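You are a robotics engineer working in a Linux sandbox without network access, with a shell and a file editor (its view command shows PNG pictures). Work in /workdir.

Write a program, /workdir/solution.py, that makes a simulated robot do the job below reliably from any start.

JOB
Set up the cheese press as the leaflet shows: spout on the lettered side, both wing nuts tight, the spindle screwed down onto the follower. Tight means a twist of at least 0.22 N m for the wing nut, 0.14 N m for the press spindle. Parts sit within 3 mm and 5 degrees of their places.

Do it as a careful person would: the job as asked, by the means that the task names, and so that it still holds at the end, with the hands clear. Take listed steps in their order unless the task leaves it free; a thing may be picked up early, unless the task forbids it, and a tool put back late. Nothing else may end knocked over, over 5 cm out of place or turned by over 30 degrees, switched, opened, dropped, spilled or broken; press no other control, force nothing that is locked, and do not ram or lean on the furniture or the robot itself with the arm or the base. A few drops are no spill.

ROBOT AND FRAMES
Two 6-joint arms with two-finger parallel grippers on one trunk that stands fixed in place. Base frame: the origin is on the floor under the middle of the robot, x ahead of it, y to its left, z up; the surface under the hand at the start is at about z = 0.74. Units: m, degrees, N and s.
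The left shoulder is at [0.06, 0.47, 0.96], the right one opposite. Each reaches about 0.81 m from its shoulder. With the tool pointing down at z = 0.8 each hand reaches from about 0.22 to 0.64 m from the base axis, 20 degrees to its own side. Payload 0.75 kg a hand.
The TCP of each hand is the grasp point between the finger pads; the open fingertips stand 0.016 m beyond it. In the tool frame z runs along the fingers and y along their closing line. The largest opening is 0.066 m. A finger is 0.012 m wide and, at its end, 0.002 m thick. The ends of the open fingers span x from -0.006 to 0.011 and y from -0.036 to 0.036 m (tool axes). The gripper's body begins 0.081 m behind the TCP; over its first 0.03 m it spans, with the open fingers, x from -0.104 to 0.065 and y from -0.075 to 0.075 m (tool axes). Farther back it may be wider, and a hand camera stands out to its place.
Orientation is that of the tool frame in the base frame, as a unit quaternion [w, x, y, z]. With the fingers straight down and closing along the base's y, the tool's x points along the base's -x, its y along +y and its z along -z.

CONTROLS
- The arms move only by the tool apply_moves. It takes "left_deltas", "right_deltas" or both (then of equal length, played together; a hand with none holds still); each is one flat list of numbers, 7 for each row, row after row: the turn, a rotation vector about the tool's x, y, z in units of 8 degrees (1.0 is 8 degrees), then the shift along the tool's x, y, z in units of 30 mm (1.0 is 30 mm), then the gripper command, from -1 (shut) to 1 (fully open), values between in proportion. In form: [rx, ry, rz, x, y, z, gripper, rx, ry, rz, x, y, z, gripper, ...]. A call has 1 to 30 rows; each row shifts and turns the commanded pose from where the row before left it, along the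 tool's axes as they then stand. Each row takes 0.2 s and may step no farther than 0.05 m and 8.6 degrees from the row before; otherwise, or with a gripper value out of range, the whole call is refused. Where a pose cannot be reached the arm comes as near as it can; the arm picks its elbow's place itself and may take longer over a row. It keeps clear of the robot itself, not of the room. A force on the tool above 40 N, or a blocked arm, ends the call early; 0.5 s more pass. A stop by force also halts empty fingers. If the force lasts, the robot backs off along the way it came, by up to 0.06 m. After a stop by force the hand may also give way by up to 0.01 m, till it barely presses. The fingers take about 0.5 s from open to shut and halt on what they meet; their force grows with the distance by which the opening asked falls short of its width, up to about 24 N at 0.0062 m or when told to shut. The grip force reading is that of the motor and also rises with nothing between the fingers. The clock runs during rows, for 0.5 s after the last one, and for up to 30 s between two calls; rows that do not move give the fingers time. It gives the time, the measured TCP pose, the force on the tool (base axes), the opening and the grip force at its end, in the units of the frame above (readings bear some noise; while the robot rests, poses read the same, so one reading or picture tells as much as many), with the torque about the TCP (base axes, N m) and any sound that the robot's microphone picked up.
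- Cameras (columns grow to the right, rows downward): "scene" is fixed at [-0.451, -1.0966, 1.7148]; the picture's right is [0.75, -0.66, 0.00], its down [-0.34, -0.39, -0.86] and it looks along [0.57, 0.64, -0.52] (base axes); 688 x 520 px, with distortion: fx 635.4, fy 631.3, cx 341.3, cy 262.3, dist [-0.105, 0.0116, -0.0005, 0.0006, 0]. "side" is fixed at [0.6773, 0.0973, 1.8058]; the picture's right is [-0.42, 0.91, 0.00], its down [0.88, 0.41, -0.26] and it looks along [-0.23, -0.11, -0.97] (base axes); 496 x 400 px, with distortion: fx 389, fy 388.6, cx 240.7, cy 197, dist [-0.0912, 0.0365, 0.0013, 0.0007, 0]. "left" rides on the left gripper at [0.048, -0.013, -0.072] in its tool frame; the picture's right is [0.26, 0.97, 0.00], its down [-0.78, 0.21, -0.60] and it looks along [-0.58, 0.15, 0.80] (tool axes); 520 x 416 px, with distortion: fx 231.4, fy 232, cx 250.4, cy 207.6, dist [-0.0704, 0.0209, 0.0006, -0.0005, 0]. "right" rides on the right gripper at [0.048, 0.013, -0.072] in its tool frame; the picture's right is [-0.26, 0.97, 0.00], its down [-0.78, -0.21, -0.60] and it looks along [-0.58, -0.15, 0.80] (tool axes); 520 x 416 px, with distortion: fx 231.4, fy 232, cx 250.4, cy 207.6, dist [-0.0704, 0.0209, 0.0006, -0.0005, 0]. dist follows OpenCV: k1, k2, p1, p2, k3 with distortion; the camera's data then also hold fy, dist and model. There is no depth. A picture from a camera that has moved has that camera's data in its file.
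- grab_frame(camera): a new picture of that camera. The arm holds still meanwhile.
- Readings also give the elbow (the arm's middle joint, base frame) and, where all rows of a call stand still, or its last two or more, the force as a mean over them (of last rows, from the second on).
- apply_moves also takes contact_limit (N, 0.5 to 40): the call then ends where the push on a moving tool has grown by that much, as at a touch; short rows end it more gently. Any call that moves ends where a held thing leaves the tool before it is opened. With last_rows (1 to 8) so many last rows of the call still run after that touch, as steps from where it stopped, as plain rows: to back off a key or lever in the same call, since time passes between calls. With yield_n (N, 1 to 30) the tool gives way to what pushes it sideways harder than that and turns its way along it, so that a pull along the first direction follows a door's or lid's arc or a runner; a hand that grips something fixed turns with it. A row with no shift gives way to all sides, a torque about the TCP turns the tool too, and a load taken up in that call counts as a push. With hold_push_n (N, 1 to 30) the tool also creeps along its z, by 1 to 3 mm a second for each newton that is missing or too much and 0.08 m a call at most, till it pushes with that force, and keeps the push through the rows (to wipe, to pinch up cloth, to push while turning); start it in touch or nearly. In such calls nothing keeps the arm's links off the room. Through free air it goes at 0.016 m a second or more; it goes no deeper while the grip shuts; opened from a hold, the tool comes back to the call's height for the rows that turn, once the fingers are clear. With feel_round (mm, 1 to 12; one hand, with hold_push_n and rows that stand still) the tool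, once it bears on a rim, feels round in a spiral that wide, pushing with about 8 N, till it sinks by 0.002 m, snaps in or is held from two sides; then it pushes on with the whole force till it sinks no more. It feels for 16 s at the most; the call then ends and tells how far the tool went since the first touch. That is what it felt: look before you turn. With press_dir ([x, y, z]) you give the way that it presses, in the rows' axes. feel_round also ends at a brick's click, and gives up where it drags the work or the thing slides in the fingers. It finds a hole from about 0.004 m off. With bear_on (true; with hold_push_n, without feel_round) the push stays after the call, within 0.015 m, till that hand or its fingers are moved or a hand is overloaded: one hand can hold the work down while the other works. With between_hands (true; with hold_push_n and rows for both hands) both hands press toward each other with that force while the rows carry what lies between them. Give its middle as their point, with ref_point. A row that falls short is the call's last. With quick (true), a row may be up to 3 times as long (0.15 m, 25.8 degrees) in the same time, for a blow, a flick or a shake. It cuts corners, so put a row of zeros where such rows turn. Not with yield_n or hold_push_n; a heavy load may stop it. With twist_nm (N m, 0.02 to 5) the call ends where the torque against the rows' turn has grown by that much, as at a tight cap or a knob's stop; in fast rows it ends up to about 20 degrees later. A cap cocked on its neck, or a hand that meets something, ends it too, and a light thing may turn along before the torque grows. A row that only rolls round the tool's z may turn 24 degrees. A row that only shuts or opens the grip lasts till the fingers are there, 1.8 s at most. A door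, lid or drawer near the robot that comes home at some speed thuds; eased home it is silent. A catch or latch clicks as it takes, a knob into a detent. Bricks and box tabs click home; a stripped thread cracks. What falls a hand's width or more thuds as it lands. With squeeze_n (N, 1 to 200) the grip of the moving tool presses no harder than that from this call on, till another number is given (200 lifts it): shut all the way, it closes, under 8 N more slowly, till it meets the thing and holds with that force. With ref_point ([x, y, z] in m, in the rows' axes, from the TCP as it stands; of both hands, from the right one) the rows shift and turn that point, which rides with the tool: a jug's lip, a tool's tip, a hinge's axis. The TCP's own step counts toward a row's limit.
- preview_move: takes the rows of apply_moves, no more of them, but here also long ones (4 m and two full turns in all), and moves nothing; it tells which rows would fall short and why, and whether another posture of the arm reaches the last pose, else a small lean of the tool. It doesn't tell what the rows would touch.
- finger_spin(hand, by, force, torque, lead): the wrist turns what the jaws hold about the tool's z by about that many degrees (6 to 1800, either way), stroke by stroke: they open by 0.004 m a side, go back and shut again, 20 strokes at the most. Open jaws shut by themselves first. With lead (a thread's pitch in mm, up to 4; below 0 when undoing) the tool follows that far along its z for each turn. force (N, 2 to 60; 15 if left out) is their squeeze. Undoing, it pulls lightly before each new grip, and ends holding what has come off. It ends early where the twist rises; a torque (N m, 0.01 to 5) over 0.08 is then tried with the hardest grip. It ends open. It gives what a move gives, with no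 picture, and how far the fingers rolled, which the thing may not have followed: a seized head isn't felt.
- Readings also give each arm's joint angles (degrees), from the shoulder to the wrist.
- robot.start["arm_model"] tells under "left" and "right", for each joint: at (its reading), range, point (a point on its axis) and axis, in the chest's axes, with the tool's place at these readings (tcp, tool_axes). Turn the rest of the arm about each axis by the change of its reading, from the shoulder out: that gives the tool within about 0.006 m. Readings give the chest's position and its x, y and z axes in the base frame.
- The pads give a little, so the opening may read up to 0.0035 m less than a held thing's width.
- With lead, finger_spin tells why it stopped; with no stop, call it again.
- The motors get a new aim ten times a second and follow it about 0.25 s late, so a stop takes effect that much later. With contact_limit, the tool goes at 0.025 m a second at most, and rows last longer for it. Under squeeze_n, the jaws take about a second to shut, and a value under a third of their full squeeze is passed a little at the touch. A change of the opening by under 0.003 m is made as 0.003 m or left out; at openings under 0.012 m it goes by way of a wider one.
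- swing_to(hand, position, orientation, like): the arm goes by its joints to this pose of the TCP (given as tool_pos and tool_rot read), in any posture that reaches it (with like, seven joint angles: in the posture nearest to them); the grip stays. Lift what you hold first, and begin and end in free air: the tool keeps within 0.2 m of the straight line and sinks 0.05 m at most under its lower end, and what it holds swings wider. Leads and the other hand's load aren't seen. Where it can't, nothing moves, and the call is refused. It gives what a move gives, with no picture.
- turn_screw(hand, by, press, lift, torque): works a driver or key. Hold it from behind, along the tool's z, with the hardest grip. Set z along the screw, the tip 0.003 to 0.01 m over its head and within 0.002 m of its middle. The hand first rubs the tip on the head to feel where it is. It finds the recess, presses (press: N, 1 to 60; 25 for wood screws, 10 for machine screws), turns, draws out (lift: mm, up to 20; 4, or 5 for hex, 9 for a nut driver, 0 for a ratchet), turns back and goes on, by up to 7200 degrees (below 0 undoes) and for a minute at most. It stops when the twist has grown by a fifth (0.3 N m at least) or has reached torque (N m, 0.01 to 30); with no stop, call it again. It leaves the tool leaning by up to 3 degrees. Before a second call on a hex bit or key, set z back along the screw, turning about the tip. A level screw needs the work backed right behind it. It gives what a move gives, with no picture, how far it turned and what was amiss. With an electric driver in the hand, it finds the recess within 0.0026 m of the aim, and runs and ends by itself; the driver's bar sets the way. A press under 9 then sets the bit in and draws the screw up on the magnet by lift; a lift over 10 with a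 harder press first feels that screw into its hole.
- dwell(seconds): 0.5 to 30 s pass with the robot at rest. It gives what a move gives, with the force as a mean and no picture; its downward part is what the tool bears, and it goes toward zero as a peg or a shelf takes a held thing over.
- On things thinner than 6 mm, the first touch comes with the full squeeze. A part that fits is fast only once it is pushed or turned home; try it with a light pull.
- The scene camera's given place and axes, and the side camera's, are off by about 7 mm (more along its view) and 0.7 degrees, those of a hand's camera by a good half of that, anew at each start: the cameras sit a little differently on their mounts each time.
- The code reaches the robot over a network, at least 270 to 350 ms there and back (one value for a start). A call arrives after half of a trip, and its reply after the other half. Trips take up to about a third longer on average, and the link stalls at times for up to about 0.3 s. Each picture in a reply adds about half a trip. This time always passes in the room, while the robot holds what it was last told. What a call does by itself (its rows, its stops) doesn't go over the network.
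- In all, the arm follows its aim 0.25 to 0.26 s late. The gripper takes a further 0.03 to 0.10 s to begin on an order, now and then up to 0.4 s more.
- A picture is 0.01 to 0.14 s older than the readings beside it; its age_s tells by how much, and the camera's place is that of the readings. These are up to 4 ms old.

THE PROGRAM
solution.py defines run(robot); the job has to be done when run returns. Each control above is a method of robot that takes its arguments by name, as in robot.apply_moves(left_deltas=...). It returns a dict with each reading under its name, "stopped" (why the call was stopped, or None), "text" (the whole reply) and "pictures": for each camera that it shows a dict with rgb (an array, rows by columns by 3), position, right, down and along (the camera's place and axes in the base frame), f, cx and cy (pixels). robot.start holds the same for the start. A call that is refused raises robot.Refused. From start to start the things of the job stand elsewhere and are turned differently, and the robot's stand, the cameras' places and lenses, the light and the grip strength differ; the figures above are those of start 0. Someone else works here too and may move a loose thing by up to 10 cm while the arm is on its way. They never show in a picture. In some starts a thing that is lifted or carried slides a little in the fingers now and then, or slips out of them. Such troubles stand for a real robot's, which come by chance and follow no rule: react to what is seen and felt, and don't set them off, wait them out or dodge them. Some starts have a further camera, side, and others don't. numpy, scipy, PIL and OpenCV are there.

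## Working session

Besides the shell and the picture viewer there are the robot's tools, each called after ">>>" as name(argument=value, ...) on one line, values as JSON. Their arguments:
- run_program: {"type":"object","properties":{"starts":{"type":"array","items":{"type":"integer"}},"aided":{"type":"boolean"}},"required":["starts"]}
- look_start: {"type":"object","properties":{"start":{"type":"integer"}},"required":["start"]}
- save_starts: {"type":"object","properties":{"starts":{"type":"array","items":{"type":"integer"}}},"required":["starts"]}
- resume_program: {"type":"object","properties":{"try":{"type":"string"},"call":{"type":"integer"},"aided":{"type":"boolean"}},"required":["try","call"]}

Start 0 reads:
t: 0.0
left_tool_pos: [0.2745, 0.0894, 1.0609]
left_tool_rot: [-0.004, 0.002, 1.0, 0.006]
left_wrist_force: [0.3, -0.8, 0.5]
left_ft_torque: [-0.01, -0.01, 0.0]
left_finger_gap: 0.0659
left_finger_force: 0.1
left_joint angles: [60.5, 16.3, 0.0, 68.1, 0.1, 96.5, 60.3]
left_elbow: [0.1292, 0.3471, 1.2312]
right_tool_pos: [0.4079, -0.1908, 0.9643]
right_tool_rot: [-0.006, -0.002, 1.0, -0.004]
right_wrist_force: [0.1, 1.0, -0.7]
right_ft_torque: [-0.02, -0.01, 0.02]
right_finger_gap: 0.0659
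right_finger_force: 0.0
right_joint angles: [38.7, 19.3, 0.0, 82.2, 0.1, 79.4, 38.4]
right_elbow: [0.181, -0.3729, 1.2238]
chest position: [0.0, -0.0001, 0.9599]
chest axes: [[1.0, 0.0, 0.0], [0.0, 1.0, 0.0], [0.0, 0.0, 1.0]]
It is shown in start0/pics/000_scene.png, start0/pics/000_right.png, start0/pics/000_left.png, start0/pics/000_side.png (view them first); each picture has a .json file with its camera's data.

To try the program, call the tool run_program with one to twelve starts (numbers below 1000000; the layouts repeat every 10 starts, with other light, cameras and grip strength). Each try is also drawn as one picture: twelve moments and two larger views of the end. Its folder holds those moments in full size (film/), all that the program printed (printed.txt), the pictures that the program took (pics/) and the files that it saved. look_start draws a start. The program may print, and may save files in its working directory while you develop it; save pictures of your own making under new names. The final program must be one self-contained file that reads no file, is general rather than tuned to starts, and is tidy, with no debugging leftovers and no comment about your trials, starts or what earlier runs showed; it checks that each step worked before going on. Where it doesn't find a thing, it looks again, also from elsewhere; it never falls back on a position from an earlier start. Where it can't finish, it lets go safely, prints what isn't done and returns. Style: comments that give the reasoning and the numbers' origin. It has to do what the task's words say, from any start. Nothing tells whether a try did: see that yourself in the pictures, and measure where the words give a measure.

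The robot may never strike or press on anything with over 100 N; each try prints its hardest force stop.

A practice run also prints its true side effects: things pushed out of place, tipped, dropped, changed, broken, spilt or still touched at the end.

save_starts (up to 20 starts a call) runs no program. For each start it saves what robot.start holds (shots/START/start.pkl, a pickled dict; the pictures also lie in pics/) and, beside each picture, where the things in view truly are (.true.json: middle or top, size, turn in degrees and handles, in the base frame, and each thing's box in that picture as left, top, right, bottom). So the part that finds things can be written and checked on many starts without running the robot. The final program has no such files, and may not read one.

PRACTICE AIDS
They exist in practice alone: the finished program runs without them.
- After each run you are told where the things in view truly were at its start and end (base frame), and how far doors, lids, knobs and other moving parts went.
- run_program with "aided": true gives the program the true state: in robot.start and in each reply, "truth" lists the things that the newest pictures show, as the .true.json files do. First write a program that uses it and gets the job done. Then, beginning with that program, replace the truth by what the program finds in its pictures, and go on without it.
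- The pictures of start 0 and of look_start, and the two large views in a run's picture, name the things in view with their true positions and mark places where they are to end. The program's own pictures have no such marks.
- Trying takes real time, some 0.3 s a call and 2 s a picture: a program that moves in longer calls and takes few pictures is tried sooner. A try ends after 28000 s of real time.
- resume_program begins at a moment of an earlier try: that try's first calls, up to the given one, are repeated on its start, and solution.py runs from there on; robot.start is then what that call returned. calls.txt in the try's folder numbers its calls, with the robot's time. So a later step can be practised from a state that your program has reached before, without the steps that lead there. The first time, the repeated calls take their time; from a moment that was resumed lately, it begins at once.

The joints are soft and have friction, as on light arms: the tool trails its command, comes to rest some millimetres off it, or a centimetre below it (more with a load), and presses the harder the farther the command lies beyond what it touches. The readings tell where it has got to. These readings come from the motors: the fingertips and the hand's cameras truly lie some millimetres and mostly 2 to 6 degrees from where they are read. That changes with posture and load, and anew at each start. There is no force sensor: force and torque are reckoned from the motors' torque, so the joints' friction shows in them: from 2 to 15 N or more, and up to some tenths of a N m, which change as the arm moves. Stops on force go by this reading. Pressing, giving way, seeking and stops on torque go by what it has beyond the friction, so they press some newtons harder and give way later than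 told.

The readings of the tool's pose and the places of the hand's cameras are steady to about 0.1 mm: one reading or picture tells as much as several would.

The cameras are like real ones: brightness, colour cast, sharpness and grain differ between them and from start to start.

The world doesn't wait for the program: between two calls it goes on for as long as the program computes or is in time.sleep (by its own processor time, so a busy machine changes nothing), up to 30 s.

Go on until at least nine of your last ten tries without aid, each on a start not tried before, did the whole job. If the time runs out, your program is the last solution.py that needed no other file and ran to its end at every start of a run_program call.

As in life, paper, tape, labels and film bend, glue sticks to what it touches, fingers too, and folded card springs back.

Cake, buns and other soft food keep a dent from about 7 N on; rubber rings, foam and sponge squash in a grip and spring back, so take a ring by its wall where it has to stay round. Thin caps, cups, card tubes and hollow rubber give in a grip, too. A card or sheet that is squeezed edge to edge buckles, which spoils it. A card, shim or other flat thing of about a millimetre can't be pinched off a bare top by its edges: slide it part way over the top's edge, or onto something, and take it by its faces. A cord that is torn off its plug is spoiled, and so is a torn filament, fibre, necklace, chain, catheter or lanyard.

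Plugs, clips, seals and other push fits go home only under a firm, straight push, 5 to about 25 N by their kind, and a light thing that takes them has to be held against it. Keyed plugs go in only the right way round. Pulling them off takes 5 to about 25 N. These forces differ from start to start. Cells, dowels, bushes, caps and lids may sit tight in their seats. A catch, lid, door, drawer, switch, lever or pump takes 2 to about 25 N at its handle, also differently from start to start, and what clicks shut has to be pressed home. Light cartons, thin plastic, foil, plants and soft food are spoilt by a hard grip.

```bash
cd /workdir; ls -laR . | head -50; cat start0/pics/*.json; nproc; free -g; python3 -c "import cv2, scipy, numpy; print(cv2.__version__, scipy.__version__, numpy.__version__)"; pip list 2>/dev/null
```

```text
.:
total 16
drwxr-xr-x  4 agent agent 4096 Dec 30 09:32 .
drwxr-xr-x 22 root  root  4096 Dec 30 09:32 ..
drwxr-xr-x  2 agent agent 4096 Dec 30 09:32 pics
drwxr-xr-x  3 agent agent 4096 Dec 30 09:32 start0

./pics:
total 8
drwxr-xr-x 2 agent agent 4096 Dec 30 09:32 .
drwxr-xr-x 4 agent agent 4096 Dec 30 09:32 ..

./start0:
total 12
drwxr-xr-x 3 agent agent 4096 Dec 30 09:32 .
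drwxr-xr-x 4 agent agent 4096 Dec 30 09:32 ..
drwxr-xr-x 2 agent agent 4096 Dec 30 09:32 pics

./start0/pics:
total 1332
drwxr-xr-x 2 agent agent   4096 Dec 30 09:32 .
drwxr-xr-x 3 agent agent   4096 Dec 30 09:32 ..
-rw-r--r-- 1 agent agent    276 Jan  1  1970 000_left.json
-rw-r--r-- 1 agent agent 280023 Jan  1  1970 000_left.png
-rw-r--r-- 1 agent agent    278 Jan  1  1970 000_right.json
-rw-r--r-- 1 agent agent 257401 Jan  1  1970 000_right.png
-rw-r--r-- 1 agent agent    277 Jan  1  1970 000_scene.json
-rw-r--r-- 1 agent agent 503286 Jan  1  1970 000_scene.png
-rw-r--r-- 1 agent agent    275 Jan  1  1970 000_side.json
-rw-r--r-- 1 agent agent 291842 Jan  1  1970 000_side.png
{"position": [0.228, 0.0754, 1.1332], "right": [-0.2513, 0.9678, 0.0143], "down": [0.7816, 0.1942, 0.5927], "along": [0.5708, 0.1601, -0.8052], "f": 231.4, "cx": 250.4, "cy": 207.6, "fy": 232.0, "dist": [-0.0704, 0.0209, 0.0006, -0.0005, 0], "model": "radial", "age_s": 0.111}{"position": [0.3617, -0.1768, 1.0372], "right": [0.2537, 0.9672, -0.0117], "down": [0.783, -0.1983, 0.5896], "along": [0.568, -0.1587, -0.8076], "f": 231.4, "cx": 250.4, "cy": 207.6, "fy": 232.0, "dist": [-0.0704, 0.0209, 0.0006, -0.0005, 0], "model": "radial", "age_s": 0.103}{"position": [-0.451, -1.0966, 1.7148], "right": [0.7474, -0.6644, 0.0], "down": [-0.3435, -0.3865, -0.8559], "along": [0.5687, 0.6397, -0.5171], "f": 635.4, "cx": 341.3, "cy": 262.3, "fy": 631.3, "dist": [-0.105, 0.0116, -0.0005, 0.0006, 0], "model": "radial", "age_s": 0.131}{"position": [0.6773, 0.0973, 1.8058], "right": [-0.4204, 0.9073, 0.0], "down": [0.877, 0.4063, -0.2565], "along": [-0.2327, -0.1078, -0.9666], "f": 389.0, "cx": 240.7, "cy": 197.0, "fy": 388.6, "dist": [-0.0912, 0.0365, 0.0013, 0.0007, 0], "model": "radial", "age_s": 0.111}2
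               total        used        free      shared  buff/cache   available
Mem:               3           0           3           0           0           3
Swap:              0           0           0
4.12.0 1.16.1 2.3.5
```

View /workdir/start0/pics/000_scene.png

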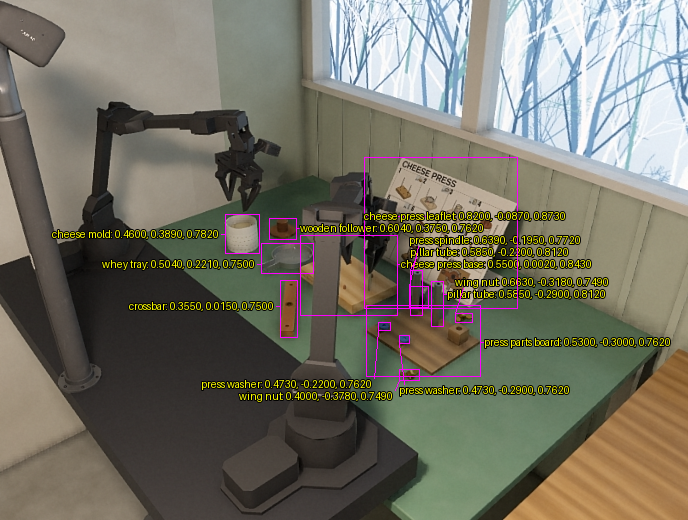

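View /workdir/start0/pics/000_right.png

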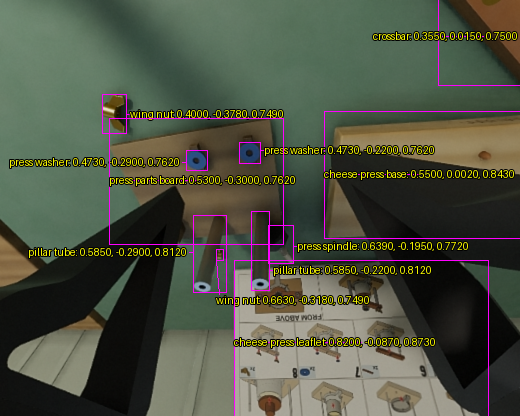

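View /workdir/start0/pics/000_left.png

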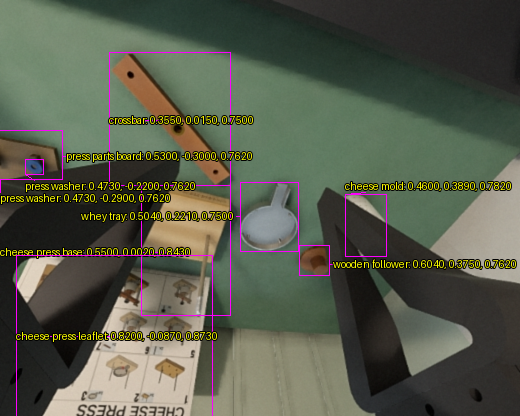

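View /workdir/start0/pics/000_side.png

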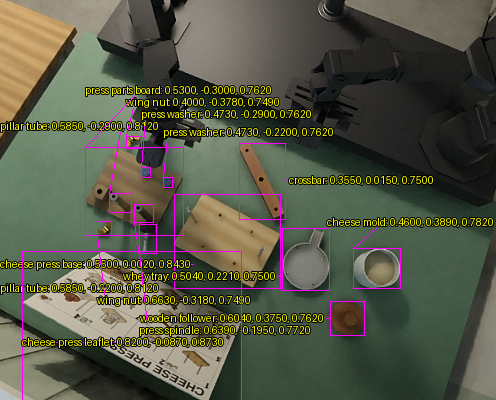

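>>> save_starts(starts=[0,1,2,3,4,5,6,7,8,9,10,11,12,13,14,15,16,17,18,19])

```text
shots/0: start.pkl, pics/000_scene.true.json, pics/000_right.true.json, pics/000_left.true.json, pics/000_side.true.json
shots/1: start.pkl, pics/000_scene.true.json, pics/000_right.true.json, pics/000_left.true.json, pics/000_side.true.json
shots/2: start.pkl, pics/000_scene.true.json, pics/000_right.true.json, pics/000_left.true.json, pics/000_side.true.json
shots/3: start.pkl, pics/000_scene.true.json, pics/000_right.true.json, pics/000_left.true.json, pics/000_side.true.json
shots/4: start.pkl, pics/000_scene.true.json, pics/000_right.true.json, pics/000_left.true.json, pics/000_side.true.json
shots/5: start.pkl, pics/000_scene.true.json, pics/000_right.true.json, pics/000_left.true.json, pics/000_side.true.json
shots/6: start.pkl, pics/000_scene.true.json, pics/000_right.true.json, pics/000_left.true.json, pics/000_side.true.json
shots/7: start.pkl, pics/000_scene.true.json, pics/000_right.true.json, pics/000_left.true.json, pics/000_side.true.json
shots/8: start.pkl, pics/000_scene.true.json, pics/000_right.true.json, pics/000_left.true.json, pics/000_side.true.json
shots/9: start.pkl, pics/000_scene.true.json, pics/000_right.true.json, pics/000_left.true.json, pics/000_side.true.json
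shots/10: start.pkl, pics/000_scene.true.json, pics/000_right.true.json, pics/000_left.true.json, pics/000_side.true.json
shots/11: start.pkl, pics/000_scene.true.json, pics/000_right.true.json, pics/000_left.true.json, pics/000_side.true.json
shots/12: start.pkl, pics/000_scene.true.json, pics/000_right.true.json, pics/000_left.true.json, pics/000_side.true.json
shots/13: start.pkl, pics/000_scene.true.json, pics/000_right.true.json, pics/000_left.true.json, pics/000_side.true.json
shots/14: start.pkl, pics/000_scene.true.json, pics/000_right.true.json, pics/000_left.true.json, pics/000_side.true.json
shots/15: start.pkl, pics/000_scene.true.json, pics/000_right.true.json, pics/000_left.true.json, pics/000_side.true.json
shots/16: start.pkl, pics/000_scene.true.json, pics/000_right.true.json, pics/000_left.true.json, pics/000_side.true.json
shots/17: start.pkl, pics/000_scene.true.json, pics/000_right.true.json, pics/000_left.true.json, pics/000_side.true.json
shots/18: start.pkl, pics/000_scene.true.json, pics/000_right.true.json, pics/000_left.true.json, pics/000_side.true.json
shots/19: start.pkl, pics/000_scene.true.json, pics/000_right.true.json, pics/000_left.true.json, pics/000_side.true.json
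```

```bash
cd /workdir; ls shots/0 shots/0/pics; cat shots/0/pics/000_scene.true.json; echo; python3 -c "
import pickle
s=pickle.load(open('shots/0/start.pkl','rb'))
for k,v in s.items():
    if k=='pictures':
        for c,p in v.items(): print(c,{a:(b if a!='rgb' else b.shape) for a,b in p.items()})
    else: print(k,v)
"
```

```text
shots/0:
pics
start.pkl

shots/0/pics:
000_left.json
000_left.png
000_left.true.json
000_right.json
000_right.png
000_right.true.json
000_scene.json
000_scene.png
000_scene.true.json
000_side.json
000_side.png
000_side.true.json
{"time_s": 0.0, "things": [{"name": "cheese press base", "centre": [0.55, 0.002, 0.843], "size": [0.24, 0.16, 0.206], "yaw": -94.0, "tilt": 0, "foot_top_z": [0.74, 0.945], "box": [300, 235, 397, 315]}, {"name": "whey tray", "centre": [0.504, 0.221, 0.75], "size": [0.124, 0.167, 0.02], "yaw": -88.0, "tilt": 0, "foot_top_z": [0.74, 0.76], "box": [261, 243, 313, 273]}, {"name": "cheese mold", "centre": [0.46, 0.389, 0.782], "size": [0.096, 0.096, 0.085], "yaw": 69.0, "tilt": 0, "foot_top_z": [0.74, 0.825], "box": [225, 214, 259, 253]}, {"name": "wooden follower", "centre": [0.604, 0.375, 0.762], "size": [0.087, 0.087, 0.045], "yaw": -88.0, "tilt": 0, "foot_top_z": [0.74, 0.785], "box": [269, 218, 296, 239]}, {"name": "crossbar", "centre": [0.355, 0.015, 0.75], "size": [0.23, 0.034, 0.02], "yaw": 49.0, "tilt": 0, "foot_top_z": [0.74, 0.76], "box": [280, 280, 297, 337]}, {"name": "pillar tube", "centre": [0.585, -0.22, 0.812], "size": [0.02, 0.019, 0.124], "yaw": -90.0, "tilt": 0, "foot_top_z": [0.75, 0.874], "box": [410, 270, 422, 315]}, {"name": "press washer", "centre": [0.473, -0.22, 0.762], "size": [0.026, 0.025, 0.004], "yaw": -90.0, "tilt": 0, "foot_top_z": [0.76, 0.764], "box": [378, 322, 390, 330]}, {"name":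 "pillar tube", "centre": [0.585, -0.29, 0.812], "size": [0.02, 0.019, 0.124], "yaw": -90.0, "tilt": 0, "foot_top_z": [0.75, 0.874], "box": [431, 281, 443, 326]}, {"name": "press washer", "centre": [0.473, -0.29, 0.762], "size": [0.026, 0.025, 0.004], "yaw": -90.0, "tilt": 0, "foot_top_z": [0.76, 0.764], "box": [399, 335, 409, 343]}, {"name": "wing nut", "centre": [0.663, -0.318, 0.749], "size": [0.046, 0.017, 0.023], "yaw": -20.0, "tilt": 90, "foot_top_z": [0.74, 0.757], "box": [455, 313, 472, 322]}, {"name": "wing nut", "centre": [0.4, -0.378, 0.749], "size": [0.046, 0.017, 0.023], "yaw": 153.0, "tilt": 90, "foot_top_z": [0.74, 0.757], "box": [399, 369, 419, 380]}, {"name": "press spindle", "centre": [0.639, -0.195, 0.772], "size": [0.044, 0.044, 0.074], "yaw": -64.0, "tilt": 90, "foot_top_z": [0.75, 0.794], "box": [409, 286, 428, 307]}, {"name": "press parts board", "centre": [0.53, -0.3, 0.762], "size": [0.22, 0.18, 0.045], "yaw": -90.0, "tilt": 0, "foot_top_z": [0.74, 0.785], "box": [366, 305, 480, 376]}, {"name": "cheese press leaflet", "centre": [0.82, -0.087, 0.873], "size": [0.42, 0.193, 0.265], "yaw": -91.0, "tilt": 0, "foot_top_z": [0.74, 1.005], "box": [364, 157, 517, 308]}]}
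stopped None
text t: 0.0
left_tool_pos: [0.2745, 0.0894, 1.0609]
left_tool_rot: [-0.004, 0.002, 1.0, 0.006]
left_wrist_force: [0.3, -0.8, 0.5]
left_ft_torque: [-0.01, -0.01, 0.0]
left_finger_gap: 0.0659
left_finger_force: 0.1
left_joint angles: [60.5, 16.3, 0.0, 68.1, 0.1, 96.5, 60.3]
left_elbow: [0.1292, 0.3471, 1.2312]
right_tool_pos: [0.4079, -0.1908, 0.9643]
right_tool_rot: [-0.006, -0.002, 1.0, -0.004]
right_wrist_force: [0.1, 1.0, -0.7]
right_ft_torque: [-0.02, -0.01, 0.02]
right_finger_gap: 0.0659
right_finger_force: 0.0
right_joint angles: [38.7, 19.3, 0.0, 82.2, 0.1, 79.4, 38.4]
right_elbow: [0.181, -0.3729, 1.2238]
chest position: [0.0, -0.0001, 0.9599]
chest axes: [[1.0, 0.0, 0.0], [0.0, 1.0, 0.0], [0.0, 0.0, 1.0]]
t 0.0
left_tool_pos [0.2745, 0.0894, 1.0609]
left_tool_rot [-0.004, 0.002, 1.0, 0.006]
left_wrist_force [0.3, -0.8, 0.5]
left_ft_torque [-0.01, -0.01, 0.0]
left_finger_gap 0.0659
left_finger_force 0.1
left_joint angles [60.5, 16.3, 0.0, 68.1, 0.1, 96.5, 60.3]
left_elbow [0.1292, 0.3471, 1.2312]
right_tool_pos [0.4079, -0.1908, 0.9643]
right_tool_rot [-0.006, -0.002, 1.0, -0.004]
right_wrist_force [0.1, 1.0, -0.7]
right_ft_torque [-0.02, -0.01, 0.02]
right_finger_gap 0.0659
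right_finger_force 0.0
right_joint angles [38.7, 19.3, 0.0, 82.2, 0.1, 79.4, 38.4]
right_elbow [0.181, -0.3729, 1.2238]
chest position [0.0, -0.0001, 0.9599]
chest axes [[1.0, 0.0, 0.0], [0.0, 1.0, 0.0], [0.0, 0.0, 1.0]]
scene {'position': array([-0.451 , -1.0966,  1.7148]), 'right': array([ 0.7474, -0.6644,  0.    ]), 'down': array([-0.3435, -0.3865, -0.8559]), 'along': array([ 0.5687,  0.6397, -0.5171]), 'f': 635.4, 'cx': 341.3, 'cy': 262.3, 'fy': 631.3, 'dist': array([-0.105 ,  0.0116, -0.0005,  0.0006,  0.    ]), 'model': 'radial', 'age_s': 0.131, 'rgb': (520, 688, 3)}
right {'position': array([ 0.3617, -0.1768,  1.0372]), 'right': array([ 0.2537,  0.9672, -0.0117]), 'down': array([ 0.783 , -0.1983,  0.5896]), 'along': array([ 0.568 , -0.1587, -0.8076]), 'f': 231.4, 'cx': 250.4, 'cy': 207.6, 'fy': 232.0, 'dist': array([-0.0704,  0.0209,  0.0006, -0.0005,  0.    ]), 'model': 'radial', 'age_s': 0.103, 'rgb': (416, 520, 3)}
left {'position': array([0.228 , 0.0754, 1.1332]), 'right': array([-0.2513,  0.9678,  0.0143]), 'down': array([0.7816, 0.1942, 0.5927]), 'along': array([ 0.5708,  0.1601, -0.8052]), 'f': 231.4, 'cx': 250.4, 'cy': 207.6, 'fy': 232.0, 'dist': array([-0.0704,  0.0209,  0.0006, -0.0005,  0.    ]), 'model': 'radial', 'age_s': 0.111, 'rgb': (416, 520, 3)}
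side {'position': array([0.6773, 0.0973, 1.8058]), 'right': array([-0.4204,  0.9073,  0.    ]), 'down': array([ 0.877 ,  0.4063, -0.2565]), 'along': array([-0.2327, -0.1078, -0.9666]), 'f': 389.0, 'cx': 240.7, 'cy': 197.0, 'fy': 388.6, 'dist': array([-0.0912,  0.0365,  0.0013,  0.0007,  0.    ]), 'model': 'radial', 'age_s': 0.111, 'rgb': (400, 496, 3)}
arm_model {'left': {'at': [60.54, 16.28, 0.0, 68.12, 0.13, 96.51, 60.31], 'range': [[-175.0, 175.0], [-104.0, 70.0], [0.0, 0.0], [2.0, 178.0], [-175.0, 175.0], [-105.0, 126.0], [-175.0, 175.0]], 'point': [[0.06, 0.47, -0.048], [0.06, 0.47, 0.0], [0.06, 0.47, 0.0], [0.1295, 0.347, 0.2713], [0.2274, 0.1737, 0.2908], [0.2763, 0.087, 0.3005], [0.2753, 0.0883, 0.1958]], 'axis': [[0.0, 0.0, -1.0], [0.8707, 0.4917, 0.0], [0.0, 0.0, 0.0], [0.8707, 0.4917, 0.0], [-0.4894, 0.8666, -0.0975], [0.8708, 0.4916, -0.0023], [0.0098, -0.0127, 0.9999]], 'slides': [False, False, False, False, False, False, False], 'tcp': [0.2744, 0.0896, 0.1008], 'tool_axes': [[-1.0, 0.0035, 0.009], [0.0036, 0.9999, 0.0127], [-0.009, 0.0127, -0.9999]]}, 'right': {'at': [38.69, 19.27, 0.0, 82.2, 0.08, 79.45, 38.43], 'range': [[-175.0, 175.0], [-104.0, 70.0], [0.0, 0.0], [2.0, 178.0], [-175.0, 175.0], [-105.0, 126.0], [-175.0, 175.0]], 'point': [[0.06, -0.47, -0.0481], [0.06, -0.47, 0.0], [0.06, -0.47, 0.0], [0.1811, -0.373, 0.2636], [0.3341, -0.2504, 0.2238], [0.4106, -0.1892, 0.2039], [0.4092, -0.1901, 0.0992]], 'axis': [[0.0, 0.0, 1.0], [-0.6252, 0.7805, 0.0], [0.0, 0.0, 0.0], [-0.6252, 0.7805, 0.0], [0.7649, 0.6127, -0.1987], [-0.625, 0.7807, 0.0013], [-0.0132, -0.0089, -0.9999]], 'slides': [False, False, False, False, False, False, False], 'tcp': [0.408, -0.1909, 0.0042], 'tool_axes': [[-0.9999, -0.0034, 0.0124], [-0.0036, 1.0, -0.0089], [-0.0124, -0.0089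, -0.9999]]}}
```

```bash
cd /workdir; python3 -c "
import pickle,json,glob
for i in range(20):
    s=pickle.load(open(f'shots/{i}/start.pkl','rb'))
    print('== start',i, list(s['pictures'].keys()) if 'pictures' in s else [k for k in s if k in ('scene','side')], s['chest position'], s['chest axes'][0], s['left_tool_pos'], s['right_tool_pos'])
    th={}
    for f in glob.glob(f'shots/{i}/pics/*.true.json'):
        for t in json.load(open(f))['things']:
            th[(t['name'],tuple(t['centre']))]=t
    if i<11:
      for k in sorted(th):
        t=th[k]; print('   ',t['name'],t['centre'],t['size'],t['yaw'],t['tilt'],t['foot_top_z'], {a:b for a,b in t.items() if a not in ('name','centre','size','yaw','tilt','foot_top_z','box')})
"
```

```text
== start 0 ['scene', 'right', 'left', 'side'] [0.0, -0.0001, 0.9599] [1.0, 0.0, 0.0] [0.2745, 0.0894, 1.0609] [0.4079, -0.1908, 0.9643]
    cheese mold [0.46, 0.389, 0.782] [0.096, 0.096, 0.085] 69.0 0 [0.74, 0.825] {}
    cheese press base [0.55, 0.002, 0.843] [0.24, 0.16, 0.206] -94.0 0 [0.74, 0.945] {}
    cheese press leaflet [0.82, -0.087, 0.873] [0.42, 0.193, 0.265] -91.0 0 [0.74, 1.005] {}
    crossbar [0.355, 0.015, 0.75] [0.23, 0.034, 0.02] 49.0 0 [0.74, 0.76] {}
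    pillar tube [0.585, -0.29, 0.812] [0.02, 0.019, 0.124] -90.0 0 [0.75, 0.874] {}
    pillar tube [0.585, -0.22, 0.812] [0.02, 0.019, 0.124] -90.0 0 [0.75, 0.874] {}
    press parts board [0.53, -0.3, 0.762] [0.22, 0.18, 0.045] -90.0 0 [0.74, 0.785] {}
    press spindle [0.639, -0.195, 0.772] [0.044, 0.044, 0.074] -64.0 90 [0.75, 0.794] {}
    press washer [0.473, -0.29, 0.762] [0.026, 0.025, 0.004] -90.0 0 [0.76, 0.764] {}
    press washer [0.473, -0.22, 0.762] [0.026, 0.025, 0.004] -90.0 0 [0.76, 0.764] {}
    whey tray [0.504, 0.221, 0.75] [0.124, 0.167, 0.02] -88.0 0 [0.74, 0.76] {}
    wing nut [0.4, -0.378, 0.749] [0.046, 0.017, 0.023] 153.0 90 [0.74, 0.757] {}
    wing nut [0.663, -0.318, 0.749] [0.046, 0.017, 0.023] -20.0 90 [0.74, 0.757] {}
    wooden follower [0.604, 0.375, 0.762] [0.087, 0.087, 0.045] -88.0 0 [0.74, 0.785] {}
== start 1 ['scene', 'right', 'left', 'side'] [0.0, -0.0001, 0.9599] [1.0, 0.0, 0.0] [0.3388, 0.0984, 1.0046] [0.385, -0.2435, 1.0228]
    cheese mold [0.315, 0.216, 0.782] [0.096, 0.096, 0.085] 128.0 0 [0.74, 0.825] {}
    cheese press base [0.53, -0.023, 0.843] [0.24, 0.16, 0.206] 154.0 0 [0.74, 0.945] {}
    crossbar [0.3, -0.079, 0.75] [0.23, 0.034, 0.02] 102.0 0 [0.74, 0.76] {}
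    pillar tube [0.597, -0.319, 0.812] [0.02, 0.019, 0.124] -94.0 0 [0.75, 0.874] {}
    pillar tube [0.601, -0.25, 0.812] [0.02, 0.019, 0.124] -94.0 0 [0.75, 0.874] {}
    press parts board [0.541, -0.326, 0.762] [0.22, 0.18, 0.045] -94.0 0 [0.74, 0.785] {}
    press spindle [0.4, -0.396, 0.762] [0.044, 0.044, 0.074] -94.0 90 [0.74, 0.784] {}
    press washer [0.485, -0.312, 0.762] [0.026, 0.025, 0.004] -94.0 0 [0.76, 0.764] {}
    press washer [0.49, -0.242, 0.762] [0.026, 0.025, 0.004] -94.0 0 [0.76, 0.764] {}
    whey tray [0.571, 0.201, 0.75] [0.124, 0.167, 0.02] -88.0 0 [0.74, 0.76] {}
    wing nut [0.403, -0.24, 0.749] [0.046, 0.017, 0.023] -108.0 90 [0.74, 0.757] {}
    wing nut [0.605, -0.435, 0.759] [0.046, 0.017, 0.023] -11.0 90 [0.75, 0.767] {}
    wooden follower [0.619, 0.355, 0.762] [0.087, 0.087, 0.045] 91.0 0 [0.74, 0.785] {}
== start 2 ['scene', 'right', 'left', 'side'] [-0.0001, 0.0001, 0.9599] [1.0, 0.0, 0.0] [0.3449, 0.0724, 1.0219] [0.3212, -0.1444, 1.0099]
    cheese mold [0.44, 0.388, 0.782] [0.096, 0.096, 0.085] -68.0 0 [0.74, 0.825] {}
    cheese press base [0.539, -0.033, 0.843] [0.24, 0.16, 0.206] -90.0 0 [0.74, 0.945] {}
    crossbar [0.37, -0.021, 0.75] [0.23, 0.034, 0.02] -86.0 0 [0.74, 0.76] {}
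    pillar tube [0.564, -0.285, 0.812] [0.02, 0.019, 0.124] -93.0 0 [0.75, 0.874] {}
    pillar tube [0.568, -0.215, 0.812] [0.02, 0.019, 0.124] -93.0 0 [0.75, 0.874] {}
    press parts board [0.508, -0.292, 0.762] [0.22, 0.18, 0.045] -93.0 0 [0.74, 0.785] {}
    press spindle [0.684, -0.16, 0.762] [0.044, 0.044, 0.074] -162.0 90 [0.74, 0.784] {}
    press washer [0.452, -0.279, 0.762] [0.026, 0.025, 0.004] -93.0 0 [0.76, 0.764] {}
    press washer [0.456, -0.209, 0.762] [0.026, 0.025, 0.004] -93.0 0 [0.76, 0.764] {}
    whey tray [0.357, 0.192, 0.75] [0.124, 0.167, 0.02] -101.0 0 [0.74, 0.76] {}
    wing nut [0.367, -0.292, 0.749] [0.046, 0.017, 0.023] 97.0 90 [0.74, 0.757] {}
    wing nut [0.544, -0.472, 0.749] [0.046, 0.017, 0.023] -160.0 90 [0.74, 0.757] {}
    wooden follower [0.671, 0.31, 0.762] [0.087, 0.087, 0.045] 50.0 0 [0.74, 0.785] {}
== start 3 ['scene', 'right', 'left', 'side'] [-0.0, 0.0001, 0.96] [1.0, 0.0, 0.0] [0.3298, 0.1257, 0.9918] [0.3155, -0.7256, 0.9793]
    cheese mold [0.481, 0.414, 0.782] [0.096, 0.096, 0.085] -151.0 0 [0.74, 0.825] {}
    cheese press base [0.537, -0.013, 0.843] [0.24, 0.16, 0.206] -91.0 0 [0.74, 0.945] {}
    crossbar [0.308, -0.192, 0.75] [0.23, 0.034, 0.02] 124.0 0 [0.74, 0.76] {}
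    pillar tube [0.585, -0.231, 0.812] [0.02, 0.019, 0.124] -89.0 0 [0.75, 0.874] {}
    pillar tube [0.587, -0.301, 0.812] [0.02, 0.019, 0.124] -89.0 0 [0.75, 0.874] {}
    press spindle [0.609, -0.426, 0.754] [0.044, 0.044, 0.074] -115.0 74 [0.716, 0.792] {}
    press washer [0.473, -0.234, 0.762] [0.026, 0.025, 0.004] -89.0 0 [0.76, 0.764] {}
    press washer [0.475, -0.304, 0.762] [0.026, 0.025, 0.004] -89.0 0 [0.76, 0.764] {}
    whey tray [0.379, 0.225, 0.75] [0.124, 0.167, 0.02] -178.0 0 [0.74, 0.76] {}
    wing nut [0.456, -0.191, 0.749] [0.046, 0.017, 0.023] -19.0 90 [0.735, 0.763] {}
    wing nut [0.663, -0.248, 0.749] [0.046, 0.017, 0.023] 0.0 90 [0.74, 0.757] {}
    wooden follower [0.711, 0.35, 0.762] [0.087, 0.087, 0.045] 80.0 0 [0.74, 0.785] {}
== start 4 ['scene', 'right', 'left', 'side'] [-0.0001, -0.0, 0.9601] [1.0, -0.0002, 0.0] [0.2617, 0.1243, 1.0918] [0.3272, -0.1313, 1.0455]
    cheese mold [0.396, 0.352, 0.782] [0.096, 0.096, 0.085] -52.0 0 [0.74, 0.825] {}
    cheese press base [0.558, -0.011, 0.843] [0.24, 0.16, 0.206] 79.0 0 [0.74, 0.945] {}
    crossbar [0.315, 0.024, 0.75] [0.23, 0.034, 0.02] 124.0 0 [0.74, 0.76] {}
    pillar tube [0.585, -0.29, 0.812] [0.02, 0.019, 0.124] -90.0 0 [0.75, 0.874] {}
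    pillar tube [0.585, -0.22, 0.812] [0.02, 0.019, 0.124] -90.0 0 [0.75, 0.874] {}
    press parts board [0.53, -0.3, 0.762] [0.22, 0.18, 0.045] -90.0 0 [0.74, 0.785] {}
    press spindle [0.673, -0.207, 0.762] [0.044, 0.044, 0.074] 64.0 90 [0.74, 0.784] {}
    press washer [0.473, -0.29, 0.762] [0.026, 0.025, 0.004] -90.0 0 [0.76, 0.764] {}
    press washer [0.473, -0.22, 0.762] [0.026, 0.025, 0.004] -90.0 0 [0.76, 0.764] {}
    whey tray [0.572, 0.209, 0.75] [0.124, 0.167, 0.02] 90.0 0 [0.74, 0.76] {}
    wing nut [0.388, -0.262, 0.749] [0.046, 0.017, 0.023] 80.0 90 [0.74, 0.757] {}
    wing nut [0.609, -0.448, 0.749] [0.046, 0.017, 0.023] 102.0 90 [0.74, 0.757] {}
    wooden follower [0.676, 0.401, 0.762] [0.087, 0.087, 0.045] 146.0 0 [0.74, 0.785] {}
== start 5 ['scene', 'right', 'left', 'side'] [0.0002, 0.0001, 0.96] [1.0, 0.0, 0.0] [0.263, 0.1206, 1.0918] [0.3307, -0.1222, 1.0047]
    cheese mold [0.466, 0.469, 0.782] [0.096, 0.096, 0.085] -2.0 0 [0.74, 0.825] {}
    cheese press base [0.571, 0.032, 0.843] [0.24, 0.16, 0.206] -179.0 0 [0.74, 0.945] {}
    crossbar [0.372, 0.027, 0.75] [0.23, 0.034, 0.02] -104.0 0 [0.74, 0.76] {}
    pillar tube [0.545, -0.297, 0.812] [0.02, 0.019, 0.124] -101.0 0 [0.75, 0.874] {}
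    pillar tube [0.558, -0.228, 0.812] [0.02, 0.019, 0.124] -101.0 0 [0.75, 0.874] {}
    press parts board [0.489, -0.296, 0.762] [0.22, 0.18, 0.045] -101.0 0 [0.74, 0.785] {}
    press spindle [0.455, -0.351, 0.772] [0.044, 0.044, 0.074] 107.0 90 [0.75, 0.794] {}
    press washer [0.435, -0.276, 0.762] [0.026, 0.025, 0.004] -101.0 0 [0.76, 0.764] {}
    press washer [0.448, -0.207, 0.762] [0.026, 0.025, 0.004] -101.0 0 [0.76, 0.764] {}
    whey tray [0.389, 0.268, 0.75] [0.124, 0.167, 0.02] -28.0 0 [0.74, 0.76] {}
    wing nut [0.409, -0.154, 0.749] [0.046, 0.017, 0.023] -141.0 90 [0.74, 0.757] {}
    wing nut [0.645, -0.203, 0.749] [0.046, 0.017, 0.023] 94.0 90 [0.74, 0.757] {}
    wooden follower [0.614, 0.251, 0.762] [0.087, 0.087, 0.045] 161.0 0 [0.74, 0.785] {}
== start 6 ['scene', 'right', 'left', 'side'] [-0.0001, -0.0, 0.96] [1.0, -0.0002, 0.0] [0.2689, 0.1057, 1.0691] [0.3697, -0.193, 1.0031]
    cheese mold [0.458, 0.433, 0.782] [0.096, 0.096, 0.085] 146.0 0 [0.74, 0.825] {}
    cheese press base [0.547, 0.009, 0.843] [0.24, 0.16, 0.206] -90.0 0 [0.74, 0.945] {}
    crossbar [0.379, 0.051, 0.75] [0.23, 0.034, 0.02] -106.0 0 [0.74, 0.76] {}
    pillar tube [0.52, -0.279, 0.812] [0.02, 0.019, 0.124] -94.0 0 [0.75, 0.874] {}
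    pillar tube [0.524, -0.21, 0.812] [0.02, 0.019, 0.124] -94.0 0 [0.75, 0.874] {}
    press parts board [0.464, -0.286, 0.762] [0.22, 0.18, 0.045] -94.0 0 [0.74, 0.785] {}
    press spindle [0.316, -0.319, 0.754] [0.044, 0.044, 0.074] 147.0 74 [0.716, 0.792] {}
    press washer [0.408, -0.272, 0.762] [0.026, 0.025, 0.004] -94.0 0 [0.76, 0.764] {}
    press washer [0.412, -0.203, 0.762] [0.026, 0.025, 0.004] -94.0 0 [0.76, 0.764] {}
    whey tray [0.5, 0.284, 0.75] [0.124, 0.167, 0.02] -93.0 0 [0.74, 0.76] {}
    wing nut [0.356, -0.416, 0.749] [0.046, 0.017, 0.023] 89.0 90 [0.74, 0.757] {}
    wing nut [0.621, -0.389, 0.749] [0.046, 0.017, 0.023] 61.0 90 [0.74, 0.757] {}
    wooden follower [0.743, 0.368, 0.762] [0.087, 0.087, 0.045] -85.0 0 [0.74, 0.785] {}
== start 7 ['scene', 'right', 'left', 'side'] [0.0001, -0.0001, 0.96] [1.0, -0.0002, 0.0] [0.338, 0.1007, 1.0447] [0.3055, -0.1774, 1.0794]
    cheese mold [0.449, 0.437, 0.782] [0.096, 0.096, 0.085] 172.0 0 [0.74, 0.825] {}
    cheese press base [0.538, 0.017, 0.843] [0.24, 0.16, 0.206] -84.0 0 [0.74, 0.945] {}
    crossbar [0.306, -0.015, 0.75] [0.23, 0.034, 0.02] 138.0 0 [0.74, 0.76] {}
    pillar tube [0.585, -0.24, 0.812] [0.02, 0.019, 0.124] -90.0 0 [0.75, 0.874] {}
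    pillar tube [0.585, -0.17, 0.812] [0.02, 0.019, 0.124] -90.0 0 [0.75, 0.874] {}
    press parts board [0.53, -0.25, 0.762] [0.22, 0.18, 0.045] -90.0 0 [0.74, 0.785] {}
    press spindle [0.502, -0.388, 0.762] [0.044, 0.044, 0.074] 106.0 90 [0.74, 0.784] {}
    press washer [0.473, -0.24, 0.762] [0.026, 0.025, 0.004] -90.0 0 [0.76, 0.764] {}
    press washer [0.473, -0.17, 0.762] [0.026, 0.025, 0.004] -90.0 0 [0.76, 0.764] {}
    whey tray [0.442, 0.289, 0.75] [0.124, 0.167, 0.02] -100.0 0 [0.74, 0.76] {}
    wing nut [0.404, -0.328, 0.749] [0.046, 0.017, 0.023] 95.0 90 [0.74, 0.757] {}
    wing nut [0.599, -0.394, 0.749] [0.046, 0.017, 0.023] 134.0 90 [0.74, 0.757] {}
    wooden follower [0.614, 0.288, 0.762] [0.087, 0.087, 0.045] -39.0 0 [0.74, 0.785] {}
== start 8 ['scene', 'right', 'left', 'side'] [0.0001, -0.0, 0.9599] [1.0, -0.0002, 0.0] [0.4018, 0.109, 0.9644] [0.3043, -0.1791, 1.0937]
    cheese mold [0.385, 0.406, 0.782] [0.096, 0.096, 0.085] -129.0 0 [0.74, 0.825] {}
    cheese press base [0.538, -0.023, 0.843] [0.24, 0.16, 0.206] -133.0 0 [0.74, 0.945] {}
    crossbar [0.347, -0.095, 0.75] [0.23, 0.034, 0.02] 88.0 0 [0.74, 0.76] {}
    pillar tube [0.598, -0.216, 0.812] [0.02, 0.019, 0.124] -89.0 0 [0.75, 0.874] {}
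    pillar tube [0.599, -0.286, 0.812] [0.02, 0.019, 0.124] -89.0 0 [0.75, 0.874] {}
    press parts board [0.545, -0.297, 0.762] [0.22, 0.18, 0.045] -89.0 0 [0.74, 0.785] {}
    press spindle [0.653, -0.303, 0.762] [0.044, 0.044, 0.074] 142.0 90 [0.74, 0.784] {}
    press washer [0.486, -0.218, 0.762] [0.026, 0.025, 0.004] -89.0 0 [0.76, 0.764] {}
    press washer [0.487, -0.288, 0.762] [0.026, 0.025, 0.004] -89.0 0 [0.76, 0.764] {}
    whey tray [0.285, 0.144, 0.75] [0.124, 0.167, 0.02] 84.0 0 [0.74, 0.76] {}
    wing nut [0.48, -0.399, 0.759] [0.046, 0.017, 0.023] -164.0 90 [0.75, 0.767] {}
    wing nut [0.488, -0.465, 0.749] [0.046, 0.017, 0.023] -62.0 90 [0.74, 0.757] {}
    wooden follower [0.587, 0.329, 0.762] [0.087, 0.087, 0.045] -27.0 0 [0.74, 0.785] {}
== start 9 ['scene', 'right', 'left', 'side'] [-0.0, -0.0, 0.9598] [1.0, -0.0002, 0.0] [0.3466, 0.0621, 1.0125] [0.3417, -0.2403, 1.0646]
    cheese mold [0.466, 0.391, 0.782] [0.096, 0.096, 0.085] -44.0 0 [0.74, 0.825] {}
    cheese press base [0.563, -0.025, 0.843] [0.24, 0.16, 0.206] -99.0 0 [0.74, 0.945] {}
    crossbar [0.328, -0.036, 0.75] [0.23, 0.034, 0.02] -73.0 0 [0.74, 0.76] {}
    pillar tube [0.603, -0.209, 0.812] [0.02, 0.019, 0.124] -88.0 0 [0.75, 0.874] {}
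    pillar tube [0.605, -0.279, 0.812] [0.02, 0.019, 0.124] -88.0 0 [0.75, 0.874] {}
    press parts board [0.551, -0.291, 0.762] [0.22, 0.18, 0.045] -88.0 0 [0.74, 0.785] {}
    press spindle [0.694, -0.274, 0.754] [0.044, 0.044, 0.074] 0.0 74 [0.716, 0.792] {}
    press washer [0.491, -0.213, 0.762] [0.026, 0.025, 0.004] -88.0 0 [0.76, 0.764] {}
    press washer [0.494, -0.283, 0.762] [0.026, 0.025, 0.004] -88.0 0 [0.76, 0.764] {}
    whey tray [0.442, 0.201, 0.75] [0.124, 0.167, 0.02] -95.0 0 [0.74, 0.76] {}
    wing nut [0.488, -0.451, 0.749] [0.046, 0.017, 0.023] 88.0 90 [0.74, 0.757] {}
    wing nut [0.574, -0.416, 0.748] [0.046, 0.017, 0.023] 30.0 126 [0.735, 0.762] {}
    wooden follower [0.603, 0.363, 0.762] [0.087, 0.087, 0.045] 76.0 0 [0.74, 0.785] {}
== start 10 ['scene', 'right', 'left', 'side'] [0.0001, -0.0, 0.9601] [1.0, 0.0, 0.0] [0.3322, 0.1175, 0.9946] [0.3691, -0.194, 1.0257]
    cheese mold [0.46, 0.389, 0.782] [0.096, 0.096, 0.085] 69.0 0 [0.74, 0.825] {}
    cheese press base [0.55, 0.002, 0.843] [0.24, 0.16, 0.206] -94.0 0 [0.74, 0.945] {}
    crossbar [0.355, 0.015, 0.75] [0.23, 0.034, 0.02] 49.0 0 [0.74, 0.76] {}
    pillar tube [0.585, -0.29, 0.812] [0.02, 0.019, 0.124] -90.0 0 [0.75, 0.874] {}
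    pillar tube [0.585, -0.22, 0.812] [0.02, 0.019, 0.124] -90.0 0 [0.75, 0.874] {}
    press parts board [0.53, -0.3, 0.762] [0.22, 0.18, 0.045] -90.0 0 [0.74, 0.785] {}
    press spindle [0.639, -0.195, 0.772] [0.044, 0.044, 0.074] -64.0 90 [0.75, 0.794] {}
    press washer [0.473, -0.29, 0.762] [0.026, 0.025, 0.004] -90.0 0 [0.76, 0.764] {}
    press washer [0.473, -0.22, 0.762] [0.026, 0.025, 0.004] -90.0 0 [0.76, 0.764] {}
    whey tray [0.504, 0.221, 0.75] [0.124, 0.167, 0.02] -88.0 0 [0.74, 0.76] {}
    wing nut [0.4, -0.378, 0.749] [0.046, 0.017, 0.023] 153.0 90 [0.74, 0.757] {}
    wing nut [0.663, -0.318, 0.749] [0.046, 0.017, 0.023] -20.0 90 [0.74, 0.757] {}
    wooden follower [0.604, 0.375, 0.762] [0.087, 0.087, 0.045] -88.0 0 [0.74, 0.785] {}
== start 11 ['scene', 'right', 'left', 'side'] [0.0001, 0.0, 0.9602] [1.0, -0.0002, 0.0] [0.3994, 0.1183, 0.9646] [0.3114, -0.1665, 1.0542]
== start 12 ['scene', 'right', 'left', 'side'] [-0.0002, -0.0001, 0.9599] [1.0, 0.0, 0.0] [0.3367, 0.105, 1.0362] [0.2634, -0.116, 1.068]
== start 13 ['scene', 'right', 'left', 'side'] [0.0002, 0.0001, 0.96] [1.0, -0.0002, 0.0] [0.2661, 0.1137, 1.0761] [0.4064, -0.215, 1.0083]
== start 14 ['scene', 'right', 'left', 'side'] [-0.0002, 0.0, 0.9599] [1.0, -0.0002, 0.0] [0.3215, 0.1468, 1.0468] [0.3723, -0.1876, 1.0128]
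== start 15 ['scene', 'right', 'left', 'side'] [-0.0, -0.0, 0.96] [1.0, -0.0002, 0.0] [0.3274, 0.1312, 0.997] [0.3844, -0.1606, 0.9652]
== start 16 ['scene', 'right', 'left', 'side'] [0.0, -0.0, 0.9601] [1.0, -0.0002, 0.0] [0.3866, 0.155, 0.9643] [0.3671, -0.1983, 1.0122]
== start 17 ['scene', 'right', 'left', 'side'] [-0.0, 0.0001, 0.9601] [1.0, -0.0002, 0.0] [0.2667, 0.112, 1.0686] [0.3123, -0.1648, 1.0803]
== start 18 ['scene', 'right', 'left', 'side'] [0.0003, -0.0, 0.9599] [1.0, -0.0002, 0.0] [0.3373, 0.1038, 1.0226] [0.413, -0.2907, 1.0637]
== start 19 ['scene', 'right', 'left', 'side'] [0.0, -0.0001, 0.96] [1.0, -0.0002, 0.0] [0.3435, 0.0791, 1.0368] [0.3762, -0.1794, 1.0014]
```

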